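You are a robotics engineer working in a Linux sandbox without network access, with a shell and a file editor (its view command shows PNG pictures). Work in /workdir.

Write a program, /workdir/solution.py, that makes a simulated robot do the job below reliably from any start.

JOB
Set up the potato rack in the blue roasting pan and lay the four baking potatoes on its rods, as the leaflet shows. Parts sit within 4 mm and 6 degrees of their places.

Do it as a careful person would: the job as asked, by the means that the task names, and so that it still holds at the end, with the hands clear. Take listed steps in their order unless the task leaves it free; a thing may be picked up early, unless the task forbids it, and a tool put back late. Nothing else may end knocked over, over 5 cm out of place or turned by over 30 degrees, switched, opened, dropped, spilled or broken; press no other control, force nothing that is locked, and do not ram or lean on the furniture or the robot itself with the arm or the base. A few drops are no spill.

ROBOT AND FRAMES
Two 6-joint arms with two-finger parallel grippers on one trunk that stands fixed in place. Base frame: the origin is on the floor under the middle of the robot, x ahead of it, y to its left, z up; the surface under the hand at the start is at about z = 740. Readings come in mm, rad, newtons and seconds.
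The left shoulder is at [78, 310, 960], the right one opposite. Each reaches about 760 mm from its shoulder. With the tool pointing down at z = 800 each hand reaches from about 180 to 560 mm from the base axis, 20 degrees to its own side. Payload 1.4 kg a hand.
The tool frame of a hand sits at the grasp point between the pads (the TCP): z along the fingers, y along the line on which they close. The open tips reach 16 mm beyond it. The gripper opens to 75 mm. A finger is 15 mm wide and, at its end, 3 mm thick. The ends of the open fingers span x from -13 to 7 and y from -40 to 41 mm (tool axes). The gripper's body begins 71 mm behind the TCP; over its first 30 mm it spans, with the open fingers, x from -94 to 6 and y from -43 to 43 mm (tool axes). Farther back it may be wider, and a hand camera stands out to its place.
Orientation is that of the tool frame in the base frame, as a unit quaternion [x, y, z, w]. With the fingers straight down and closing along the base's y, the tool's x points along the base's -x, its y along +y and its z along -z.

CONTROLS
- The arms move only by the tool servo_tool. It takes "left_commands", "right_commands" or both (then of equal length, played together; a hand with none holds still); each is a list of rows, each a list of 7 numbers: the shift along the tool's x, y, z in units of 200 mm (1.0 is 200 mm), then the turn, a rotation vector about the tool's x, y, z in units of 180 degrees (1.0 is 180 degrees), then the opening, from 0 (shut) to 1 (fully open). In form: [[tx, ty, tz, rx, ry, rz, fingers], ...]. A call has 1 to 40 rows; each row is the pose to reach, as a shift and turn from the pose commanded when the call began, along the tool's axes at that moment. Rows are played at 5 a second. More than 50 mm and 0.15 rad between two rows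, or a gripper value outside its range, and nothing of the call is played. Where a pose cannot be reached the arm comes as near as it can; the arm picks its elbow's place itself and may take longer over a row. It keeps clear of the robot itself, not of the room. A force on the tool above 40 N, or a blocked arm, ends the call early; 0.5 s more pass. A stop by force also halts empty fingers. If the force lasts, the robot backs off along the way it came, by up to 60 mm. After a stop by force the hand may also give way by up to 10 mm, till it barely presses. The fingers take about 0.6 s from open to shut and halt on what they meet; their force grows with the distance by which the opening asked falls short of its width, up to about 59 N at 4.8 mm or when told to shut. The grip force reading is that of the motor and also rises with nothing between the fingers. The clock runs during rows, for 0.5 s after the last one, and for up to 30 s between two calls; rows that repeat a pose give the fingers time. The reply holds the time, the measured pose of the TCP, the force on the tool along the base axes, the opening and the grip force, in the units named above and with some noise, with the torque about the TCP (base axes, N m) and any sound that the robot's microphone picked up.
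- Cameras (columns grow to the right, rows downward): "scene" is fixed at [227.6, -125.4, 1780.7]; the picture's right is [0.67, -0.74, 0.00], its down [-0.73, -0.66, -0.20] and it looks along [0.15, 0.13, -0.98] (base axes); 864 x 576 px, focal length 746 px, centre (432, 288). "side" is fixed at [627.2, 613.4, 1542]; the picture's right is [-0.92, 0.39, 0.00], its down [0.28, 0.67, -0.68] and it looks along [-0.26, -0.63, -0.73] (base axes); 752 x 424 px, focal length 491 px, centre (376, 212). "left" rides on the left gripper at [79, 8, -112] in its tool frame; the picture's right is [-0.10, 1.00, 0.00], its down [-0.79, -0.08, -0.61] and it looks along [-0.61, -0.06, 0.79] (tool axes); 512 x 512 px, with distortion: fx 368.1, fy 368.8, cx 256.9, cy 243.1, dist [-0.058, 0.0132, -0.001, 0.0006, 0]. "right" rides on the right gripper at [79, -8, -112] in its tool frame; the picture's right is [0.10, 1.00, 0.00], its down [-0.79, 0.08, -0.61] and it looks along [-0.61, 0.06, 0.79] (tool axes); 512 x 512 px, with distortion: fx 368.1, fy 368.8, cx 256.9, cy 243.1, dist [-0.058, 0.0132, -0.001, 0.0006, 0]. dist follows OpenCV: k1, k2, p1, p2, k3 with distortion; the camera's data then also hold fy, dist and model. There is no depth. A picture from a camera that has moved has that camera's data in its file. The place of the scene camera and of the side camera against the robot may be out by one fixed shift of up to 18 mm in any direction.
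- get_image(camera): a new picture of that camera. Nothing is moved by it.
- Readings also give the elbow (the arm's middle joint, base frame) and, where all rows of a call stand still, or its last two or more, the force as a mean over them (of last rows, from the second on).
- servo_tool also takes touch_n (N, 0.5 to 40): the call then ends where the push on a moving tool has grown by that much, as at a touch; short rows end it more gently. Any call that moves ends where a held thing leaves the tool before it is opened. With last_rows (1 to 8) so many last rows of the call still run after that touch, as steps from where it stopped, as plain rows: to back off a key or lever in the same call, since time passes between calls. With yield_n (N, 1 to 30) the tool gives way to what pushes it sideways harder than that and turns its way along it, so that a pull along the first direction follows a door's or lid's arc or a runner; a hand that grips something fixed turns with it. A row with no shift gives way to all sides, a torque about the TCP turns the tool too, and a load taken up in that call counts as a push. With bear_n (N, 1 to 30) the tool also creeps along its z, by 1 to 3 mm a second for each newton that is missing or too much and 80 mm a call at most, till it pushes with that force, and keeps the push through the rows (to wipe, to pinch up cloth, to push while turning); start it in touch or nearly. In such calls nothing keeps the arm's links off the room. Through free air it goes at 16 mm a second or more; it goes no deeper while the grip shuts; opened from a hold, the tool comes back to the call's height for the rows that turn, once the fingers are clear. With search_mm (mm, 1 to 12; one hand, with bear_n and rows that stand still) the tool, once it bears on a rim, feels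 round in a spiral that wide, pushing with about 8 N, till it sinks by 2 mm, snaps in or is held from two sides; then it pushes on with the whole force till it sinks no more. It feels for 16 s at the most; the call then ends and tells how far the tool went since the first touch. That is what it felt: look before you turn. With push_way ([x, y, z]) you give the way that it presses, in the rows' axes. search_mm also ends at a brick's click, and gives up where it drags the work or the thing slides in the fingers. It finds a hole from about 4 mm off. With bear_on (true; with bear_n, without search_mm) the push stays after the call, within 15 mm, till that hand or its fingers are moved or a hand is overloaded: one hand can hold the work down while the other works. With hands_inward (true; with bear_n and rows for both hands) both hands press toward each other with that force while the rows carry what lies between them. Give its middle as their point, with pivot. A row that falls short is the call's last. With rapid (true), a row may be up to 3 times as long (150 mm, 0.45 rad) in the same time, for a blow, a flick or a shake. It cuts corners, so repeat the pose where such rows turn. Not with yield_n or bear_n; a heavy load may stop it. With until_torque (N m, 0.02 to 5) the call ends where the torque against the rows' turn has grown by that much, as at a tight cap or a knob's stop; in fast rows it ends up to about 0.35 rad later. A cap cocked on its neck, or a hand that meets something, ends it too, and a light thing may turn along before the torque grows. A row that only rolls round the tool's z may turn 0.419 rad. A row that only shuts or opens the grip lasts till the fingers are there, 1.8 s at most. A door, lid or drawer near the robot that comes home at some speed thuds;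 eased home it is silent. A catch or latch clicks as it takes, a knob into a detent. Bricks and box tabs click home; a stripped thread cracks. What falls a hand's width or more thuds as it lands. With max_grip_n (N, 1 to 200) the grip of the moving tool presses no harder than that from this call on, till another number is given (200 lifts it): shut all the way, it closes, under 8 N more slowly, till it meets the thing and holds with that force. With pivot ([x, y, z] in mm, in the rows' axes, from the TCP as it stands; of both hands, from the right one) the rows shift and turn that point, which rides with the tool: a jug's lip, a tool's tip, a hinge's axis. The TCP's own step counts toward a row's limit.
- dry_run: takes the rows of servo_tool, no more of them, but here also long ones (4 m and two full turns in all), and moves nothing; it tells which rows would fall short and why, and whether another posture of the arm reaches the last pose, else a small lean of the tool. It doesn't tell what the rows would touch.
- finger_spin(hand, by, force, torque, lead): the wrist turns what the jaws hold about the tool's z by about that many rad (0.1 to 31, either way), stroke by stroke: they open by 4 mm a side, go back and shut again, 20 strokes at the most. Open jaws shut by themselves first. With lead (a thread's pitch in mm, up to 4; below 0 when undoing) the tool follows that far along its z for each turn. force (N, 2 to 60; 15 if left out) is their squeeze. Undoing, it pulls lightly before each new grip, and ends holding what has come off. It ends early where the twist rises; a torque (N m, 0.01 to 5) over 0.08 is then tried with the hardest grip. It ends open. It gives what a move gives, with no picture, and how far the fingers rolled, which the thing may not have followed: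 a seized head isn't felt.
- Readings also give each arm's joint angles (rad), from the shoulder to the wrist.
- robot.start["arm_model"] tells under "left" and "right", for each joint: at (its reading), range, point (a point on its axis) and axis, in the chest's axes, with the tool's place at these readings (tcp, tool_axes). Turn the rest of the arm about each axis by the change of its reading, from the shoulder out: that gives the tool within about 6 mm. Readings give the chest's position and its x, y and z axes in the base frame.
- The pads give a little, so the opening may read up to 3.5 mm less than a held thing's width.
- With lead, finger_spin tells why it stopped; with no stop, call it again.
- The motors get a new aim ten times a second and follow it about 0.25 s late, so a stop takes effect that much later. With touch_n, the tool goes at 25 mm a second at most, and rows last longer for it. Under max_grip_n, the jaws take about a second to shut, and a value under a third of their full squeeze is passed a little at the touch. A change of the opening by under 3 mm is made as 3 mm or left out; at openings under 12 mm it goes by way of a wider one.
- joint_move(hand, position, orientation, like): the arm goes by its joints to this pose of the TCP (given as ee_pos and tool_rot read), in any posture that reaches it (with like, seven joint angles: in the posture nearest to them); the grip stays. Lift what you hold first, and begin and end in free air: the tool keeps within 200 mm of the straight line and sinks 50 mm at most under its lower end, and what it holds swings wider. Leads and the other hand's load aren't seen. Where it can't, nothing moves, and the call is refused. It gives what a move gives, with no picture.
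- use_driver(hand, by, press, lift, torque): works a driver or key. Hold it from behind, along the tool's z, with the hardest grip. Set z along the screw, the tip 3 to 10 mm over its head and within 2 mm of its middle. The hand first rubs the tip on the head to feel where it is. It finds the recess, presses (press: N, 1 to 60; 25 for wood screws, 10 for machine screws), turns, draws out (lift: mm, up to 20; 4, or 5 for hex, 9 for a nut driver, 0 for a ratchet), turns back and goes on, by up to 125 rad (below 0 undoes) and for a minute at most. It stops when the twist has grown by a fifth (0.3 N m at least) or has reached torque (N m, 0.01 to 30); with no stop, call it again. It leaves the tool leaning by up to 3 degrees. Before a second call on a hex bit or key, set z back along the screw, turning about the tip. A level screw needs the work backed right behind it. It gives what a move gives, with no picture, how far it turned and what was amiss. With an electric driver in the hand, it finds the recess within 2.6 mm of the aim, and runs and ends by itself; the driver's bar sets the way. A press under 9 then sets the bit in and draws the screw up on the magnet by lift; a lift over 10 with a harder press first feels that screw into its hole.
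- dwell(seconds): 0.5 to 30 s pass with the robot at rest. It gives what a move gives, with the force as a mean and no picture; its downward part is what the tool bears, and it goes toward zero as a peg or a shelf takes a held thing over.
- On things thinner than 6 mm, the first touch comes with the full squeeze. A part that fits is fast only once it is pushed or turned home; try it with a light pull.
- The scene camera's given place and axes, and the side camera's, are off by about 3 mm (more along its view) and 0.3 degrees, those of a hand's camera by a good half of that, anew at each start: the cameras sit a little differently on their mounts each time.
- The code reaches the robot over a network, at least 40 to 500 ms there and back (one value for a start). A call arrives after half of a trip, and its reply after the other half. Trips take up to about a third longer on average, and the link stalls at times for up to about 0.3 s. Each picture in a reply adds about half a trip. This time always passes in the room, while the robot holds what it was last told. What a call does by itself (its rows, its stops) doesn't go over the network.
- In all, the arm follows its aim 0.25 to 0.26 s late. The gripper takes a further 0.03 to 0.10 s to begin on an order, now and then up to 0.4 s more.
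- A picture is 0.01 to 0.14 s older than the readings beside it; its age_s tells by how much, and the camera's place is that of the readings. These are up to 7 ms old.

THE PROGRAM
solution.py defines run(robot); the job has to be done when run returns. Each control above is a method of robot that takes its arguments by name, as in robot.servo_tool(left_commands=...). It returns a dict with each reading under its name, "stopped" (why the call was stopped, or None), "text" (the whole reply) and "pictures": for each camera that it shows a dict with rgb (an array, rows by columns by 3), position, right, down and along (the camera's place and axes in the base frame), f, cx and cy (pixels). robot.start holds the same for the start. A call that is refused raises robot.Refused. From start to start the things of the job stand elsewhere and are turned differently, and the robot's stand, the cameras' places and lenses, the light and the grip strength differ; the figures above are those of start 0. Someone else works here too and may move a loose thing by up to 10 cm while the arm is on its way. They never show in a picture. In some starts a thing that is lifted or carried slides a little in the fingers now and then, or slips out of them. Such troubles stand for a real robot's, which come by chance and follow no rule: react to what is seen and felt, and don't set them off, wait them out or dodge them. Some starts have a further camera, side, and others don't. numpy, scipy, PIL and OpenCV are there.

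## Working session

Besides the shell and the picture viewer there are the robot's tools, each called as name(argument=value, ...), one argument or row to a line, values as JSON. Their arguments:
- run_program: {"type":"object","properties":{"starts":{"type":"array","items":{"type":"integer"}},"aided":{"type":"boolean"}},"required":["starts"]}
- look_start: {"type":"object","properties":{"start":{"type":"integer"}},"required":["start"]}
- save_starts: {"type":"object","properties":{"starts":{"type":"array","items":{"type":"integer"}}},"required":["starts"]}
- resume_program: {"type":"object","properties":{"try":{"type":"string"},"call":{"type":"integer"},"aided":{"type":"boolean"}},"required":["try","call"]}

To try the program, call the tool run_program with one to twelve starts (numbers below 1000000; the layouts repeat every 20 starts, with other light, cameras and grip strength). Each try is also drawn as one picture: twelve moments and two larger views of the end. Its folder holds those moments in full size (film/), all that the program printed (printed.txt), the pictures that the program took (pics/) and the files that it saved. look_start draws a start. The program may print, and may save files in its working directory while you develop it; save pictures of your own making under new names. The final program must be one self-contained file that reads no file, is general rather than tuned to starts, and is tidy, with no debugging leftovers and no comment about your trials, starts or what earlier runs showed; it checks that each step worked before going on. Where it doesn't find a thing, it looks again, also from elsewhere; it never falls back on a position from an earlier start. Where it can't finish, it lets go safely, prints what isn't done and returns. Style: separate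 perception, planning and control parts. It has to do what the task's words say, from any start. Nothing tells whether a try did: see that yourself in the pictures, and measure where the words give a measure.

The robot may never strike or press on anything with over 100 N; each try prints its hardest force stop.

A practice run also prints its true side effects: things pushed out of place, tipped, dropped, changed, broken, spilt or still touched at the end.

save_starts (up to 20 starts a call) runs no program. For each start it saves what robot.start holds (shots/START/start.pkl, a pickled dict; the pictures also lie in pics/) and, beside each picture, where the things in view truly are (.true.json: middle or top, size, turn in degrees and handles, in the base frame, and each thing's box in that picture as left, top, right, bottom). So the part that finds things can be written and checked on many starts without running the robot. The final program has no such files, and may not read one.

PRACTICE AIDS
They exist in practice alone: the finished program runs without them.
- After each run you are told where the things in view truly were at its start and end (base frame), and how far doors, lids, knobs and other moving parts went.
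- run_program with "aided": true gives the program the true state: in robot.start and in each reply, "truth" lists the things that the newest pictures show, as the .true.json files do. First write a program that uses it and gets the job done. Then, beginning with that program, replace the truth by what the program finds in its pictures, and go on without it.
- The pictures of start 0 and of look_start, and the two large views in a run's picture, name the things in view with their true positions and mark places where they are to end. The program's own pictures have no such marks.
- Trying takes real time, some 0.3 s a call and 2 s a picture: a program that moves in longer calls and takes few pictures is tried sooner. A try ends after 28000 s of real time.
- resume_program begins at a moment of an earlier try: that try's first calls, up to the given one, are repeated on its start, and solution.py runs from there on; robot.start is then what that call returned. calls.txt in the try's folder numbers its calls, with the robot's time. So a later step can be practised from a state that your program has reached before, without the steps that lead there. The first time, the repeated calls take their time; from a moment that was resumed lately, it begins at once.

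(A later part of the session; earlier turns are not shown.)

```bash
cd /workdir && cat src/60_job.py
```

```text
# ======================================================================================
# THE JOB
#
# A step can be run again after trouble, and then goes on from the state that it finds.
# ======================================================================================

Load = collections.namedtuple("Load", "name width force weight balls")


class Step:
    PATIENCE = 5

    def __init__(self, station, name):
        self.station, self.name = station, name

    @property
    def place(self):
        return self.station.place


class FindThings(Step):
    PATIENCE = 3

    def run(self):
        self.station.find_things()
        note('chi',self.station.calibration.solve(),'pan',tw(self.place.pan.pose),true('pan'))


class SetPlate(Step):
    """Takes a plate from the holder and stands it in the pan's slots on the side of the arm."""

    GRIP = (-38, 0, 36)
    LOAD = Load("plate", 4.4, 200, 0.45, box_balls((-80, 0, 0), (80, 0, 52), 3))
    NEAR_CORNER, FAR_CORNER = shift(-76, 0, 0), shift(76, 0, 0)

    def __init__(self, station, hand, slot):
        super().__init__(station, "the %s plate" % hand)
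        self.arm, self.side = station.arms[hand], SIDE[hand]
        self.seat = plate_seat(self.side)
        self.source = "holder", shift(slot, 0, 6) @ pose(rot_z(-90 * self.side))

    def run(self):
        self.station.park(self.arm.other)
        if self.side not in self.place.plates:
            if self.arm.held is None:
                self.take()
            self.insert()
        self.check()
        self.arm.fingers(0)

    def track(self, view):
        """Finds how the plate sits in the fingers."""
        arm, calibration = self.arm, self.station.calibration
        view, tool = view.with_hand(), calibration.tool(view)
        view.pose = calibration.camera(view)
        for far, aside in itertools.product((10, 22), (0, 1.5, -1.5, 3, -3)):
            T = PLATE_EDGE_ON.search(view, tool @ arm.held @ shift(0, aside, 0), self.GRIP, far, far)
            fit = fit_shape([PLATE_EDGE_ON], [view], T, spread(1, 0.7, 1, 0.3, 1, 0.3), (3, 2, 2))
            if fit.good(100, 0.6):
                note('plate in hand',view.index,fit.count,round(fit.share,2),tw(inv(tool@arm.held@shift(*self.GRIP))@fit.pose@shift(*self.GRIP)))
                arm.hold(inv(tool) @ fit.pose)
                return
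        raise Trouble("the plate isn't where the fingers took it")

    def take(self):
        arm, (name, source) = self.arm, self.source
        landmark = getattr(self.place, name)
        for pitch in (20, 23, 26, 30, 34):
            grip = grasp(pitch, 0, self.GRIP)
            ends = (landmark.pose @ source, self.place.pan.pose @ self.seat)
            if all(arm.plan.strain(lifted(T @ grip, 45)) == 0 for T in ends):
                break
        arm.fingers(30)
        seen = self.station.approach(arm, name, shift(0, 0, 55) @ source @ grip)
        arm.line(seen @ source @ grip)
        arm.settle(inv(grip), seen @ source, spread(2, 1, 2, 1, 1, 0.7))
        landmark.touched()
        arm.take(inv(grip), self.LOAD)
        arm.rise(50)
        self.track(arm.look())

    def see_slots(self):
        view = self.arm.look()
        self.track(view)
        pan = self.place.see_pan(view.without(apply(self.arm.tool @ self.arm.held, PLATE_EDGE_ON.vertices)))
        if pan is None:
            raise Trouble("the pan isn't where it was")
        return pan

    def insert(self):
        """Lowers the plate's near corner into its slot, then the far one."""
        arm, tolerance = self.arm, spread(1.2, 0.35, 4, 1.2, 0.7, 0.2)
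        arm.travel(lifted(self.place.pan.pose @ self.seat @ inv(arm.held), 60))
        pan = self.see_slots()
        for aside, yaw in ((0, 0), (0, 0), (0, 0.45), (0, -0.45), (0.8, 0), (-0.8, 0), (0, 0.9), (0, -0.9)):
            entry = self.seat @ shift(2, aside, POST_TOP - PAN_FLOOR) @ self.NEAR_CORNER
            entry = entry @ pose(rot_z(yaw) @ rot_y(-4.5))
            arm.line(arm.above(arm.held @ self.NEAR_CORNER, pan @ entry, 10))
            for _ in range(6):
                pan = self.see_slots()
                if arm.settle(arm.held @ self.NEAR_CORNER, pan @ entry, tolerance, 10):
                    break
            note('aligned',_,tw(inv(pan@self.seat)@arm.tool@arm.held@shift(0,0,26)),rel_true('notched',arm))
            self.place.pan.touched()
            if self.sink(pan):
                break
            arm.line(lifted(arm.tool, 25), 6, False)
        else:
            raise Trouble("the plate doesn't go into its slots")
        arm.line(pan @ self.seat @ shift(0, 0, -2) @ inv(arm.held), 4, False)
        note('seated',tw(inv(pan@self.seat)@arm.tool@arm.held),arm.reply[arm.hand+'_contact_force'])
        self.place.plates.append(self.side)
        self.source = "pan", self.seat
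        self.place.refresh()
        arm.let_go(22)
        arm.rise(45)

    def sink(self, pan):
        """Sinks the plate till both corners are between their posts; False if it comes to rest on them."""
        def height():
            plate = inv(pan) @ self.arm.tool @ self.arm.held
            return max((plate @ corner)[2, 3] for corner in (self.NEAR_CORNER, self.FAR_CORNER))

        for press in (0, 2, 5, 9):
            came = self.arm.sink(self.arm.held @ self.FAR_CORNER, min(height() - POST_TOP + 7, 16), press)
            if height() < POST_TOP - 4:
                self.track(self.arm.look())
            note('  sunk',round(came,1),round(height(),1))
            if height() < POST_TOP - 3.5:
                return True
            if press and came < 1.5:
                break
        return False

    def check(self):
        for yaw in (60, 35, 85):
            middle = apply(self.place.pan.pose @ self.seat, (0, 0, 30))
            view = self.station.look_at(self.arm, middle, -yaw * self.side, 10, 230, 18)
            pan = self.place.see_pan(view)
            plate = None if pan is None else self.place.see_plate(view, pan, self.side)
            note('left',plate is not None and tw(inv(pan@self.seat)@plate),rel_true('notched',self.arm))
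            if plate is not None and np.abs(to_twist(inv(pan @ self.seat) @ plate) / spread(3, 3, 3, 4, 2, 2)).max() < 1:
                return
        self.place.plates.remove(self.side)
        raise Trouble("the plate isn't seen to stand in its slots")


class LayRod(Step):
    """Takes a rod from the rest and lays it in a pair of notches."""

    GRIP = grasp(30, 0, (-49, 0, 4.3))
    LOAD = Load("rod", 7.4, 200, 0.4, box_balls((-122, 0, -6), (122, 0, 6), 6))

    def __init__(self, station, number, y, x):
        super().__init__(station, "rod %d" % number)
        self.arm, self.stored, self.x = station.arms["right"], shift(0, y, 22), x
        self.seat = shift(x, 0, ROD_SEAT) @ pose(rot_z(90))
        self.taken = False

    def run(self):
        self.station.park(self.arm.other)
        if self.x not in self.place.rods:
            if self.arm.held is None:
                self.take()
            self.lay()
        self.check()

    def track(self, view):
        """Finds how the rod sits in the fingers, and returns the view with the rod blanked out."""
        arm, calibration = self.arm, self.station.calibration
        tool, view.pose = calibration.tool(view), calibration.camera(view)
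        fit = fit_held_rod(view, tool @ arm.held)
        note('rod in hand',view.index,fit.count,round(fit.share,2),tw(inv(tool@arm.held@shift(-49,0,0))@fit.pose@shift(-49,0,0)))
        if fit.good(25, 0.55):
            arm.hold(inv(tool) @ fit.pose)
        head, shaft = RodHead(-1).vertices, corners((-116, -4, -4), (122, 4, 4))
        return view.without(apply(tool @ arm.held, head)).without(apply(tool @ arm.held, shaft))

    def take(self):
        arm = self.arm
        arm.fingers(24)
        source = self.station.approach(arm, "rest", shift(0, 0, 50) @ self.stored @ self.GRIP) @ self.stored
        arm.line(source @ self.GRIP)
        arm.settle(inv(self.GRIP), source, spread(2, 1, 1.5, 2, 1, 1))
        self.place.rest.touched()
        self.taken = True
        arm.take(inv(self.GRIP), self.LOAD)
        arm.rise(50)
        self.track(arm.look())

    def stand_off(self):
        """Looks at the pan from above and behind the notches, and returns the pan's pose."""
        arm, place = self.arm, self.place
        raised = arm.plan.leaning(lifted(place.pan.pose @ self.seat @ shift(-70, 0, 0), 75), arm.held)
        arm.travel(raised @ inv(arm.held))
        view = self.track(arm.look())
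        pan = place.see_pan(view)
        note('pan seen',view.index,pan is not None and tw(inv(self.place.pan.pose)@pan))
        if pan is None and place.see_plate(view, place.pan.pose, SIDE[arm.hand]) is None:
            raise Trouble("the pan isn't where it was")
        return place.pan.pose if pan is None else pan

    def see_notches(self):
        """The pose of a rod that lies in the notches, going by the plate under the camera."""
        view, side, pan = self.track(self.arm.look()), SIDE[self.arm.hand], self.place.pan.pose
        plate = self.place.see_plate(view, pan, side)
        if plate is None:
            raise Trouble("the plate isn't where it was")
        near, expected, far = (apply(T, (self.x, 0, ROD_SEAT - PAN_FLOOR))
                               for T in (plate, pan @ plate_seat(side), pan @ plate_seat(-side)))
        note('plate seen',view.index,near-expected)
        way = unit((far + (near - expected) / 2 - near) * [1, 1, 0])
        return flat_pose(*(near + 110 * way), np.arctan2(way[1], way[0]) / DEG)

    def lay(self):
        """Sinks the rod along the shoulder's arc: centred lengthwise where its heads pass the plates'
        tops, and sideways where its shaft enters the notches."""
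        arm, tolerance, lead = self.arm, spread(1, 1.0, 3, 3, 0.5, 0.4), np.zeros(2)
        notches = self.stand_off() @ self.seat
        lean = inv(notches) @ arm.plan.leaning(notches, arm.held)
        arm.travel(arm.above(arm.held, lifted(notches @ lean, 3.5), 35))
        for _ in range(5):
            arm.line(arm.above(arm.held, lifted(notches @ lean, 3.5), 18))
            for _ in range(5):
                notches, point = self.see_notches(), arm.held @ inv(lean)
                arc = arm.chain.jacobian(arm.angles, notches)[:3, 1]
                if arm.settle(point, notches @ shift(*(lead - arc[:2] / arc[2] * [10, 4]), 3.5), tolerance, 18):
                    break
            note('aligned',_,round(tw(lean)[3]),tw(inv(notches)@arm.tool@point),rel_true('rack rod',arm))
            self.place.pan.touched(0.7)
            self.sink(point, notches)
            notches = self.see_notches()
            near, far = apply(inv(notches) @ arm.tool @ arm.held, [(-110, 0, 0), (110, 0, 0)])
            note('sunk',near+[110,0,0],far-[110,0,0],rel_true('rack rod',arm))
            if max(near[2], far[2]) < 6.5:
                break
            lead = np.clip((lead - (near + far)[:2] / 2) / 2, -1.5, 1.5)
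        else:
            raise Trouble("the rod doesn't go into its notches")
        self.place.rods.append(self.x)
        self.place.refresh()
        arm.let_go(18)
        arm.line(arm.tool @ shift(0, 0, -30))
        arm.line(arm.tool @ shift(12, 0, -35), 25)

    def sink(self, point, notches):
        """Sinks the rod till it is just above the bottom of the notches, or rests on something."""
        press = 0.0
        while press < 7:
            height = (inv(notches) @ self.arm.tool @ point)[2, 3]
            if height < 2.5:
                break
            came = self.arm.sink(point, height - 1, press)
            note('  sank',round(height,1),round(came,1),press)
            press += 2.0 if came > 1 else 3.0

    def check(self):
        """Looks across the rack, from where a rod that lies too high shows as out of line."""
        for yaw in (15, 35):
            pan = self.place.pan.pose
            view = self.station.look_at(self.arm, apply(pan, (0, 0, ROD_SEAT)), heading(pan) + yaw, 14, 260, 14)
            pan = self.place.see_pan(view)
            note('left',pan is not None,rel_true('rack rod',self.arm))
            if pan is not None and self.place.see_rod(view, pan, self.x):
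                return
        self.place.rods.remove(self.x)
        raise Trouble("the rod isn't seen to lie in its notches")


class LayPotatoes(Step):
    """Lays the potatoes on the rods, the far row first, and anew where one doesn't lie as it should.

    A potato that no arm can bring to its place in one go is handed on at the last place.
    """

    PATIENCE = 12
    PLACES = ((38, -52), (38, 52), (-38, -52), (-38, 52))
    RELAY = PLACES[-1]
    LOAD = Load("potato", 52, 18, 1.0, box_balls((-44, 0, -24), (44, 0, 24), 24))
    BALANCE = pose(rot_z(0.7) @ rot_x(1.2) @ rot_y(2.2), (-0.4, 0.3, 0))

    def __init__(self, station):
        super().__init__(station, "the potatoes")
        self.move = None
        self.lays, self.failures, self.leads = collections.Counter(), collections.Counter(), collections.Counter()

    def run(self):
        if self.move is not None:
            self.failures[self.move.hand, self.move.place, self.move.pitch] += 1
        if self.place.in_hand is not None:
            self.lay(self.move)
        for potato in self.place.potatoes:
            if not potato.known:
                self.inspect(potato)
        while True:
            for x in sorted({place[0] for place in self.place.laid}):
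                self.check_row(x)
            if self.next_move() is None:
                break
            for move in iter(self.next_move, None):
                note('MOVE',move.hand,self.place.potatoes.index(move.potato),move.place,'pitch',move.pitch,'roll',move.roll,'cost',round(move.cost,1))
                self.move = move
                self.take(move)
                self.lay(move)
                self.check_row(move.place[0])
                lies_at = apply(inv(self.place.pan.pose), move.potato.pose[:3, 3])
                self.leads[move.hand, move.place] -= (lies_at[1] - move.place[1]) / 2
        missing = sum(place not in self.place.laid for place in self.PLACES)
        askew = sum(not potato.fits for potato in self.place.laid.values())
        if missing or askew:
            raise Trouble("%d not on the rods, %d lying askew" % (missing, askew))

    # ---- what to do next

    def next_move(self):
        laid, loose = self.place.laid, [potato for potato in self.place.potatoes if not potato.place]
        empty = [place for place in self.PLACES[:3] if place not in laid]
        row = [place for place in empty if place[0] == empty[0][0]]
        askew = [([potato], [place], 0) for place, potato in laid.items() if not potato.fits and self.lays[place] < 10]
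        if row and self.RELAY in laid:
            choices = [([laid[self.RELAY]], row, 0)] + askew
        else:
            choices = askew + [(loose, row, 0)] + [(loose, [self.RELAY], 15)] * (self.RELAY not in laid)
        for strain, (potatoes, places, roll) in itertools.product((0.45, 0.65, 0.85), choices):
            move = self.best_move(potatoes, places, roll, strain)
            if move is not None:
                return move
        return None

    def best_move(self, potatoes, places, most_roll, most_strain):
        def cost(move):
            in_the_way = len(places) > 1 and move.place[1] * SIDE[move.hand] > 0
            awkward = move.place == self.RELAY and upright(move.potato.pose, (1, 0, 0))[2, 1] > 0
            return move.cost + 1.5 * in_the_way - 0.6 * awkward - 2 * move.potato.on_rack

        moves = []
        for arm, potato, place in itertools.product(self.station.arms.values(), potatoes, places):
            seat = facing(self.place.pan.pose @ potato_seat(place), (0, -SIDE[arm.hand], 0))
            moves.append(plan_potato(arm.plan, potato, place, seat, most_roll, most_strain, self.failures))
        return min(filter(None, moves), key=cost, default=None)

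    # ---- looking

    def inspect(self, potato):
        """Gets to know a potato that has only been seen from afar."""
        arm = self.station.arms["left" if potato.pose[1, 3] > 0 else "right"]
        self.station.park(arm.other)
        height = POTATO_SEAT if potato.on_rack else POTATO_HEIGHT
        potato.pose = lifted(potato.pose, self.station.calibration.table + height - potato.pose[2, 3])
        for yaw in (0, -35 * SIDE[arm.hand]):
            view = self.station.look_at(arm, potato.pose[:3, 3], yaw, 10, 200, 16)
            T=potato.pose #dev
            if potato.recognise(view, self.place.others(potato)):
                note('inspect',view.index,tw(inv(T)@potato.pose))
                self.place.refresh()
                return
        raise Trouble("a potato isn't where it was")

    def follow(self, view, potato, T, doubt):
        found = potato.follow(view, self.place.others(potato), T, doubt)
        note('potato',view.index,found,tw(inv(T)@potato.pose))
        return found

    def see(self, arm, potato, doubt):
        view = arm.look()
        if not self.follow(view, potato, potato.pose, doubt):
            raise Trouble("the potato isn't where it was")
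        potato.skin.learn(view, potato.pose)

    def track(self, arm, potato):
        """Finds how the potato sits in the fingers, and returns the view with it blanked out."""
        view = arm.look()
        tool = self.station.calibration.tool(view)
        if not self.follow(view, potato, tool @ arm.held, spread(3, 3, 3, 6, 3, 3)):
            raise Trouble("the potato isn't where the fingers took it")
        arm.hold(inv(tool) @ potato.pose)
        return view.without(potato.vertices)

    def see_rack(self, view, rack, doubt):
        """A better pose of the rack, unless the potatoes hide too much of it."""
        seen = self.place.see_rack(view, rack, doubt)
        return rack if seen is None else seen

    def check_row(self, x):
        """Looks whether the potatoes on one pair of rods lie as they should."""
        pan = self.place.pan.pose
        arm = self.station.arms["left" if pan[1, 3] > 0 else "right"]
        self.station.park(arm.other)
        arm.fingers(0)
        target = apply(pan, (x, 0, POTATO_SEAT))
        view = self.station.look_at(arm, target, heading(pan) - 10 * SIDE[arm.hand], 5, 230, 19)
        rack = self.place.see_rack(view, pan, spread(4, 4, 3, 0.5, 0.5, 0.7))
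        if rack is None:
            raise Trouble("the rack isn't where it was")
        for place, potato in self.place.laid.items():
            if place[0] != x:
                continue
            if not self.follow(view, potato, rack @ inv(pan) @ potato.pose, spread(3, 2, 0.7, 6, 1.5, 2)):
                potato.place = None
                raise Trouble("a potato isn't where it was laid")
            lying = inv(rack) @ potato.pose
            error = to_twist(inv(potato_seat(place)) @ upright(lying @ POTATO_AXES, (0, 1, 0)))
            potato.pose = pan @ lying
            potato.fits = norm(error[:2] * [1, 0.5]) < 2.8 and norm(error[3:] * [1, 0.7, 1]) < 5.0 * DEG
            note('laid',view.index,place,tw(inv(facing(pan@potato_seat(place),potato.pose[:3,0]))@potato.pose)[3:],lying[:3,3]-potato_seat(place)[:3,3],potato.fits,rel_place(place))

    # ---- handling

    def take(self, move):
        arm, potato, grip = self.station.arms[move.hand], move.potato, move.grip
        self.station.park(arm.other)
        arm.fingers(68)
        arm.travel(potato.pose @ grip @ POTATO_APPROACH)
        self.see(arm, potato, spread(6, 6, 4, 2, 1, 2))
        arm.line(potato.pose @ grip @ shift(0, 0, -35), 20)
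        arm.line(potato.pose @ grip, 8)
        self.see(arm, potato, spread(1, 1, 1, 0.5, 0.5, 0.5))
        arm.settle(inv(grip), potato.pose, spread(2, 1.2, 1.5, 1.5, 2, 1.5))
        held = inv(arm.tool) @ potato.pose
        arm.take(shift(0, -held[1, 3], 0) @ held, self.LOAD)
        potato.place, self.place.in_hand = None, potato
        self.place.refresh()
        arm.rise(50)
        self.track(arm, potato)

    def over_plate(self, arm, aim, place):
        """A potato's pose above and behind its aim, in which the camera sees the nearest plate past it."""
        def row_angle(T):
            _, down, ahead = apply(inv(T @ inv(arm.held) @ arm.mount), (place[0], np.copysign(110, place[1]), 55))
            return np.arctan2(-down, ahead) / DEG

        poses = [shift(0, 60 * SIDE[arm.hand], height) @ aim for height in range(50, 140, 5)]
        return self.place.pan.pose @ min(poses, key=lambda T: abs(row_angle(T) - 24))

    def lay(self, move):
        arm, potato, place = self.station.arms[move.hand], move.potato, move.place
        seat = shift(0, self.leads[arm.hand, place], 0) @ facing(potato_seat(place), (0, -SIDE[arm.hand], 0))
        turn = inv(arm.held) @ pose(DOWN) @ upright(pose(DOWN) @ arm.held, (1, 0, 0))
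        aim = seat @ pose(rot_x(move.roll)) @ inv(turn) @ self.BALANCE
        aside = self.over_plate(arm, aim, place) @ turn
        arm.travel(arm.plan.leaning(aside, arm.held @ turn, 0.05) @ inv(arm.held @ turn))
        rack = self.see_rack(self.track(arm, potato), self.place.pan.pose, spread(4, 3, 3, 0.5, 0.5, 0.5))
        arm.travel(arm.above(arm.held, rack @ aim, 35))
        rack = self.see_rack(self.track(arm, potato), rack, spread(2.5, 0.4, 2, 0.2, 0.3, 0.3))
        rack = self.lower(arm, potato, rack, aim)
        potato.pose = arm.tool @ arm.held
        potato.place, self.place.in_hand = place, None
        self.lays[place] += 1
        arm.let_go(arm.opening + 6)
        arm.fingers(66)
        self.follow(arm.look(), potato, potato.pose, spread(3, 3, 3, 10, 3, 3))
        note('settled',tw(turn@inv(rack@seat)@potato.pose),rel_place(place))
        potato.pose = self.place.pan.pose @ inv(rack) @ potato.pose
        self.place.pan.touched(0.7)
        self.place.refresh()
        arm.line(arm.tool @ shift(0, 0, -50))

    def lower(self, arm, potato, rack, aim):
        """Sinks the potato to just above the rods, anew if it strays from midway between them."""
        tolerance = spread(1.2, 0.6, 2.5, 1.5, 1.5, 1.0)
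        for tries in range(5):
            arm.line(arm.above(arm.held, rack @ aim, 8))
            for _ in range(6):
                rack = self.see_rack(self.track(arm, potato), rack, spread(1.5, 0.4, 1, 0.15, 0.2, 0.2))
                if arm.settle(arm.held, rack @ aim, tolerance, 7):
                    break
            note('aligned',_,round(arm.angles[2]/DEG),arm.miss(arm.held, rack @ aim, tolerance, 7)[0]*tolerance/spread(1,1,1,1,1,1))
            for _ in range(2):
                height = (inv(rack) @ arm.tool @ arm.held)[2, 3] - POTATO_SEAT
                if height > 2.0:
                    arm.sink(arm.held, height - 0.8)
            error = to_twist(inv(rack @ aim) @ arm.tool @ arm.held) / spread(1.8, 0.9, 4, 2.5, 3, 1.4)
            note('sunk',tw(inv(rack@aim)@arm.tool@arm.held))
            if np.abs(error).max() < 1 + 0.2 * tries:
                return rack
        raise Trouble("the potato doesn't come down between the rods")


def run(robot):
    station = Station(robot)
    steps = [FindThings(station, "finding the things"), SetPlate(station, "right", 24), SetPlate(station, "left", -24)]
    for number, (y, x) in enumerate(zip(REST_PLACES[::-1], (-21, -55, 55, 21)), 1):
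        steps.append(LayRod(station, number, y, x))
    steps.append(LayPotatoes(station))
    while steps and station.attempt(steps[0]):
        steps.pop(0)
    station.stand_down()
    print("Not done: %s." % ", ".join(step.name for step in steps) if steps else "The job is done.")
    return station #dev
```

```bash
cd /workdir && cat src/45_world.py src/50_arm.py
```

```text
def plate_seat(side):
    return shift(0, 110 * side, PAN_FLOOR)


def rod_seat(x):
    return flat_pose(x, 0, ROD_SEAT, 90)


def potato_seat(place):
    return flat_pose(*place, POTATO_SEAT, 90)


class Workplace:
    """What is known of the things on the table. Parts of the rack are kept in the pan's frame."""

    def __init__(self, calibration, room, found):
        self.calibration, self.room = calibration, room
        self.pan = Landmark(PAN_OUTLINE, PAN, calibration, found["pan"])
        self.holder = Landmark(HOLDER[0], HOLDER, calibration, found["holder"])
        self.rest = Landmark(REST[0], REST, calibration, found["rest"])
        self.potatoes = [Potato(T) for T in found["potatoes"]]
        self.plates, self.rods, self.in_hand = [], [], None
        room.put(("leaflet",), shift(self.pan.pose[0, 3] + 100, self.pan.pose[1, 3], TABLE_Z) @ pose(rot_y(30)),
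                 (0, -240, 0), (100, 240, 320))
        room.put(("others",), shift(0, self.rest.pose[1, 3] - 130, TABLE_Z), (330, -400, 0), (800, 0, 120))
        self.refresh()

    def rack(self):
        """The parts that are in the pan, as boxes by name."""
        boxes = {("plate", side): ((-81, 110 * side - 4, 0), (81, 110 * side + 4, 56)) for side in self.plates}
        boxes.update({("rod", x): ((x - 4, -122, ROD_SEAT - 4), (x + 4, 122, ROD_SEAT + 4)) for x in self.rods})
        return boxes

    @property
    def laid(self):
        return {potato.place: potato for potato in self.potatoes if potato.place}

    def refresh(self):
        """Tells the room where things are now."""
        room, pan = self.room, self.pan.pose
        room.table = self.calibration.table
        room.boxes = {name: box for name, box in room.boxes.items() if name[0] in ("leaflet", "others")}
        room.put(("pan",), pan, (-85, -135, 0), (85, 135, 28))
        room.put(("holder",), self.holder.pose, (-38, -88, 0), (38, 88, 58 if len(self.plates) < 2 else 18))
        room.put(("rest",), self.rest.pose, (-122, -66, 0), (122, 66, 30))
        for name, (low, high) in self.rack().items():
            room.put(name, pan, low, high, 4 if name[0] == "rod" else 0)
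        for potato in self.potatoes:
            if potato is not self.in_hand:
                room.put(("potato", potato), potato.pose, (-44, -27, -21), (44, 27, 21), 17)

    def others(self, potato):
        return [other for other in self.potatoes if other is not potato]

    def beside_potatoes(self, view):
        for potato in self.laid.values():
            view = view.without(potato.vertices, 8)
        return view

    def plate_top(self, side):
        return PlateTop().covered(((x - 7, -125 - 110 * side, 37), (x + 7, 125 - 110 * side, 51)) for x in self.rods)

    def see_pan(self, view):
        return self.pan.sight(self.beside_potatoes(view), self.rack().values())

    def see_plate(self, view, pan, side):
        """The pose of a plate that stands in the pan, or None if it isn't seen there."""
        seat, shapes, doubt = pan @ plate_seat(side), [self.plate_top(side)], spread(2.5, 2, 1.2, 1.5, 0.3, 0.5)
        fit = max((fit_shape(shapes, [view], seat, doubt, (12, 8, 5, 3, 2), seat @ shift(x, 0, 0))
                   for x in (0, -3, 3, -6, 6)), key=lambda fit: fit.count)
        return fit.pose if fit.good(50, 0.65) else None

    def see_rod(self, view, pan, x):
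        """Whether a rod is seen to lie in its notches at both ends."""
        seat = pan @ rod_seat(x)
        fit = fit_shape([RodShaft()], [view], seat, spread(0.1, 3, 3, 0.01, 2, 2), (14, 8, 5, 3, 2))
        ends = apply(inv(seat) @ fit.pose, [(-110, 0, 0), (110, 0, 0)])
        note('rod check',view.index,fit.count,round(fit.share,2),ends[:,1:].ravel())
        return fit.good(15, 0.4) and norm(ends[:, 1:], axis=1).max() < 3.2

    def see_rack(self, view, T, doubt):
        """The pose of the finished rack, going by its rods and plates; None if it isn't seen near T."""
        shapes = ([Placed(RodShaft(), rod_seat(x)) for x in self.rods]
                  + [Placed(self.plate_top(side), plate_seat(side)) for side in self.plates])
        view = self.beside_potatoes(view)
        starts = [T @ shift(0, k * doubt[1], 0) for k in ((0, 1.3, -1.3) if doubt[1] > 1 else (0,))]
        fit = max((fit_shape(shapes, [view], T, doubt, (22, 14, 8, 5, 3, 2), start) for start in starts),
                  key=lambda fit: fit.count)
        note('rack seen',view.index,fit.count,round(fit.share,2),tw(inv(T)@fit.pose))
        return fit.pose if fit.good(12, 0.35) else None


# ======================================================================================
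# CONTROL
# ======================================================================================

class Trouble(Exception):
    """A step didn't go as planned."""


class Arm:
    """Drives one arm by its joints, allowing for their friction and play."""

    LAG = np.array([0.22, 0.95, 0.45, 0.42, 0.35, 0.35]) * DEG
    GIVE = np.array([0, 0.65, 2.1, 4.4, 4.4, 0]) * DEG / 1000
    SCATTER = np.array([0.08, 0.2, 0.25, 0.22, 0.14, 0.14]) * DEG

    def __init__(self, robot, hand, calibration, room):
        self.robot, self.hand, self.calibration = robot, hand, calibration
        self.chain, self.plan = calibration.chains[hand], Planner(hand, calibration, room)
        self.other = self.held = self.origin = None
        self.balls, self.weight, self.width = np.zeros((0, 4)), 0.0, 0.0
        self.slack, self.droop, self.push = np.zeros(6), np.zeros(6), np.zeros(6)
        self.reply = robot.start
        self.readings = self._read(robot.start)
        self.aim = self.readings.copy()
        self.grip = 1.0
        self.mounts = [inv(self.chain.forward(self.readings)) @ View(hand, robot.start["pictures"][hand]).given]

    # ---- what the arm knows of itself

    @property
    def angles(self):
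        return self.calibration.angles(self.hand, self.readings, self.slack)

    @property
    def tool(self):
        return self.chain.forward(self.angles)

    @property
    def opening(self):
        return self.reply[self.hand + "_gripper_width"]

    @property
    def mount(self):
        first = self.mounts[0]
        return first @ from_twist(np.median([to_twist(inv(first) @ m) for m in self.mounts], axis=0))

    def _read(self, reply):
        """The joint readings, made finer by the reading of the tool's place."""
        q = np.array(reply[self.hand + "_joint angles"])[Chain.JOINTS]
        place = self.chain.forward(q)[:3, 3]
        J = self.chain.jacobian(q, shift(*place))[:3]
        miss = np.array(reply[self.hand + "_ee_pos"]) - place
        return q + J.T @ np.linalg.solve(J @ J.T + 250 ** 2 * np.eye(3), miss)

    def _moved_to(self, readings):
        play = np.maximum(self.calibration.play(self.hand), 0.03 * DEG)
        self.slack = np.clip(self.slack + (readings - self.readings) / play, -1, 1)
        self.readings = readings

    def look(self):
        view = View(self.hand, self.robot.get_image(camera=self.hand)["pictures"][self.hand])
        if len(self.mounts) < 25:
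            self.mounts.append(inv(self.chain.forward(self.readings)) @ view.given)
        readings = self.chain.inverse(view.given @ inv(self.mount), self.readings)
        if readings is not None:
            self._moved_to(readings)
        view.ride(self.readings, self.slack, self.mount, self.opening)
        view.pose = self.calibration.camera(view)
        return view

    def hold(self, held):
        """Notes the pose of a part in the tool's frame."""
        self.held, self.plan.load = held, moved_balls(held, self.balls)

    def take(self, held, load):
        """Shuts the fingers on a part that is expected at this pose in the tool's frame."""
        self.fingers(0, load.force)
        if self.opening < 0.6 * load.width:
            raise Trouble("the fingers missed the %s" % load.name)
        self.balls, self.weight, self.width, self.origin = load.balls, load.weight, self.opening, self.tool
        self.hold(held)

    def let_go(self, opening):
        self.held, self.weight, self.width, self.plan.load = None, 0.0, 0.0, np.zeros((0, 4))
        self.fingers(opening)

    def pause(self):
        """Waits till all is at rest, and gives up a part that is no longer between the fingers."""
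        self.reply = self.robot.dwell(seconds=1.5)
        if self.opening < 0.6 * self.width:
            self.let_go(0)

    def sag(self):
        """By how much the aims have to lead the joints for the weight of the arm and its load."""
        return self.droop + self.weight * self.GIVE * self.chain.jacobian(self.readings, shift(*self.tool[:3, 3]))[2]

    # ---- moves

    def _play(self, aims, **options):
        """Sends joint aims as rows, in as many calls as that takes."""
        for k in range(0, len(aims), 40):
            origin, part = inv(self.chain.forward(self.aim)), aims[k:k + 40]
            twists = [to_twist(origin @ self.chain.forward(aim)) for aim in part]
            rows = [[*(t[:3] / 200).tolist(), *(t[3:] / np.pi).tolist(), float(self.grip)] for t in twists]
            self.reply = self.robot.servo_tool(**{self.hand + "_commands": rows}, **options)
            self.aim = part[-1]
            if self.reply["stopped"] or "as far as the arm can" in self.reply["text"]:
                self._moved_to(self._read(self.reply))
                self.aim = self.readings.copy()
                raise Trouble("the move ended early: %s" % (self.reply["stopped"] or "out of reach"))
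            if self.opening < 0.6 * self.width:
                raise Trouble("what the %s hand held has left it" % self.hand)

    def follow(self, path, learn=True):
        """Goes through a list of true joint angles, each aim leading its joint by the joint's lag."""
        offsets, play = self.calibration.offsets(self.hand), self.calibration.play(self.hand)
        at, way, turned_at, aims, sag = self.angles, np.zeros(6), self.readings, [], self.sag()
        for q in path:
            moves = np.abs(q - at) > 0.04 * DEG
            turned_at = np.where(moves & (np.sign(q - at) * way < 0), at - offsets + play * way, turned_at)
            way, at = np.where(moves, np.sign(q - at), way), np.where(moves, q, at)
            wanted = np.where(way != 0, at - offsets + play * way, self.readings)
            aims.append(wanted + sag + self.LAG * way + self.push * (self.push * way > 0))
        self._play(self._within_limits(aims) + [aims[-1]])
        self._moved_to(turned_at)
        self._moved_to(self._read(self.reply))
        if learn:
            went = (self.readings - turned_at) * way > 0.08 * DEG
            gain = np.interp(self.readings[2], [45 * DEG, 65 * DEG], [0.1, 0.35])
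            self.droop += gain * went * (self.aim - self.readings - sag - self.LAG * way)
            self.push = (~went) * way * (np.abs(self.push) * (self.push * way > 0) + 0.12 * DEG)

    def _within_limits(self, aims):
        """The same aims, with more in between wherever two lie too far apart for one row."""
        rows = [self.aim]
        for aim in aims:
            way = to_twist(inv(self.chain.forward(rows[-1])) @ self.chain.forward(aim))
            count = int(max(norm(way[:3]) / 45, norm(way[3:]) / 0.135)) + 1
            rows += [rows[-1] + (aim - rows[-1]) * k / count for k in range(1, count + 1)]
        return rows[1:]

    def travel(self, T, step=36.0):
        """Goes to a pose by a way that is clear of everything."""
        self.plan.other_arm = self.other.plan.balls(self.other.angles)
        waypoints = self.plan.route(self.angles, T)
        if waypoints is None:
            raise Trouble("no free way for the %s arm" % self.hand)
        path = [q for a, b in zip([self.angles] + waypoints, waypoints) for q in self.plan.between(a, b, step)]
        before = path[-2] if len(path) > 1 else self.angles
        self.follow(path[:-1] + [before + (path[-1] - before) * t for t in (0.6, 0.9, 1.0)])

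    def line(self, T, step=12.0, learn=True):
        path = self.plan.straight(self.angles, T, step)
        if path is None:
            raise Trouble("the %s arm can't reach there" % self.hand)
        self.follow(path, learn)

    def rise(self, height):
        """Goes straight up or, where the arm is stretched too far for that, up by the shoulder's turn."""
        path = self.plan.straight(self.angles, lifted(self.tool, height), 12)
        self.follow(path or self.plan.between(self.angles, self.plan.raised(self.angles, self.tool, height), 12))

    def above(self, point, goal, height):
        """The tool's pose from which the shoulder's turn will sink a frame on the tool onto its goal."""
        q = self.plan.angles(goal @ inv(point), 0.02, self.angles)
        if q is None:
            raise Trouble("the %s arm can't reach there" % self.hand)
        return self.chain.forward(self.plan.raised(q, goal, height))

    def miss(self, point, goal, tolerance, hover=None):
        """How far a frame on the tool is from its goal, in tolerances, and how each joint changes that.

        A frame that is to hover above the goal is judged where the shoulder's turn will sink it to.
        """
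        frame = self.tool @ point
        error, J = to_twist(inv(frame) @ goal), self.chain.jacobian(self.angles, frame)
        if hover is not None:
            up = goal[:3, 2] @ frame[:3, :3]
            height, climb = -up @ error[:3], up @ J[:3]
            error, J = error + J[:, 1] * height / climb[1], J - np.outer(J[:, 1], climb) / climb[1]
            error[2], J[2] = hover - height, climb
        return error / tolerance, J / tolerance[:, None]

    def settle(self, point, goal, tolerance, hover=None):
        """Nudges the joints that do most good until a frame on the tool is near enough its goal.

        Returns whether it was near enough already.
        """
        for nudges in range(6):
            error, J = self.miss(point, goal, tolerance, hover)
            if np.abs(error).max() < (1.0 if nudges else 1.25):
                return not nudges
            best = (np.inf, None)
            for used in itertools.product((0, 1), repeat=6):
                A = J * used
                change = np.linalg.solve(A.T @ A + np.eye(6) / (3 * DEG) ** 2, A.T @ error)
                cost = norm(error - A @ change) ** 2 + norm(A * self.SCATTER) ** 2 + norm(change / (3 * DEG)) ** 2
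                if any(used) and cost < best[0]:
                    best = (cost, change)
            self.follow([self.angles + best[1]])
        return False

    def sink(self, point, depth, press=0.0):
        """Lowers a frame on the tool by the shoulder alone, so that no other joint can jump.

        The shoulder's aim goes on by `press` mm. Returns how far the frame has come down.
        """
        frame, count = self.tool @ point, 3 + int((depth + press) / 4)
        depths = np.linspace(1 / count, 1, count) * (depth + press)
        self.follow([self.plan.raised(self.angles, frame, -depth) for depth in depths], learn=False)
        return frame[2, 3] - (self.tool @ point)[2, 3]

    def fingers(self, opening, force=None):
        """Opens or shuts the fingers where the hand is. A gentle grip takes longer to shut."""
        self.grip, self.plan.opening = opening / 75, opening
        options = {"max_grip_n": force} if force else {}
        self._play([self.readings + self.sag()] * (7 if force and force < 100 else 2), **options)
        self._moved_to(self._read(self.reply))
```

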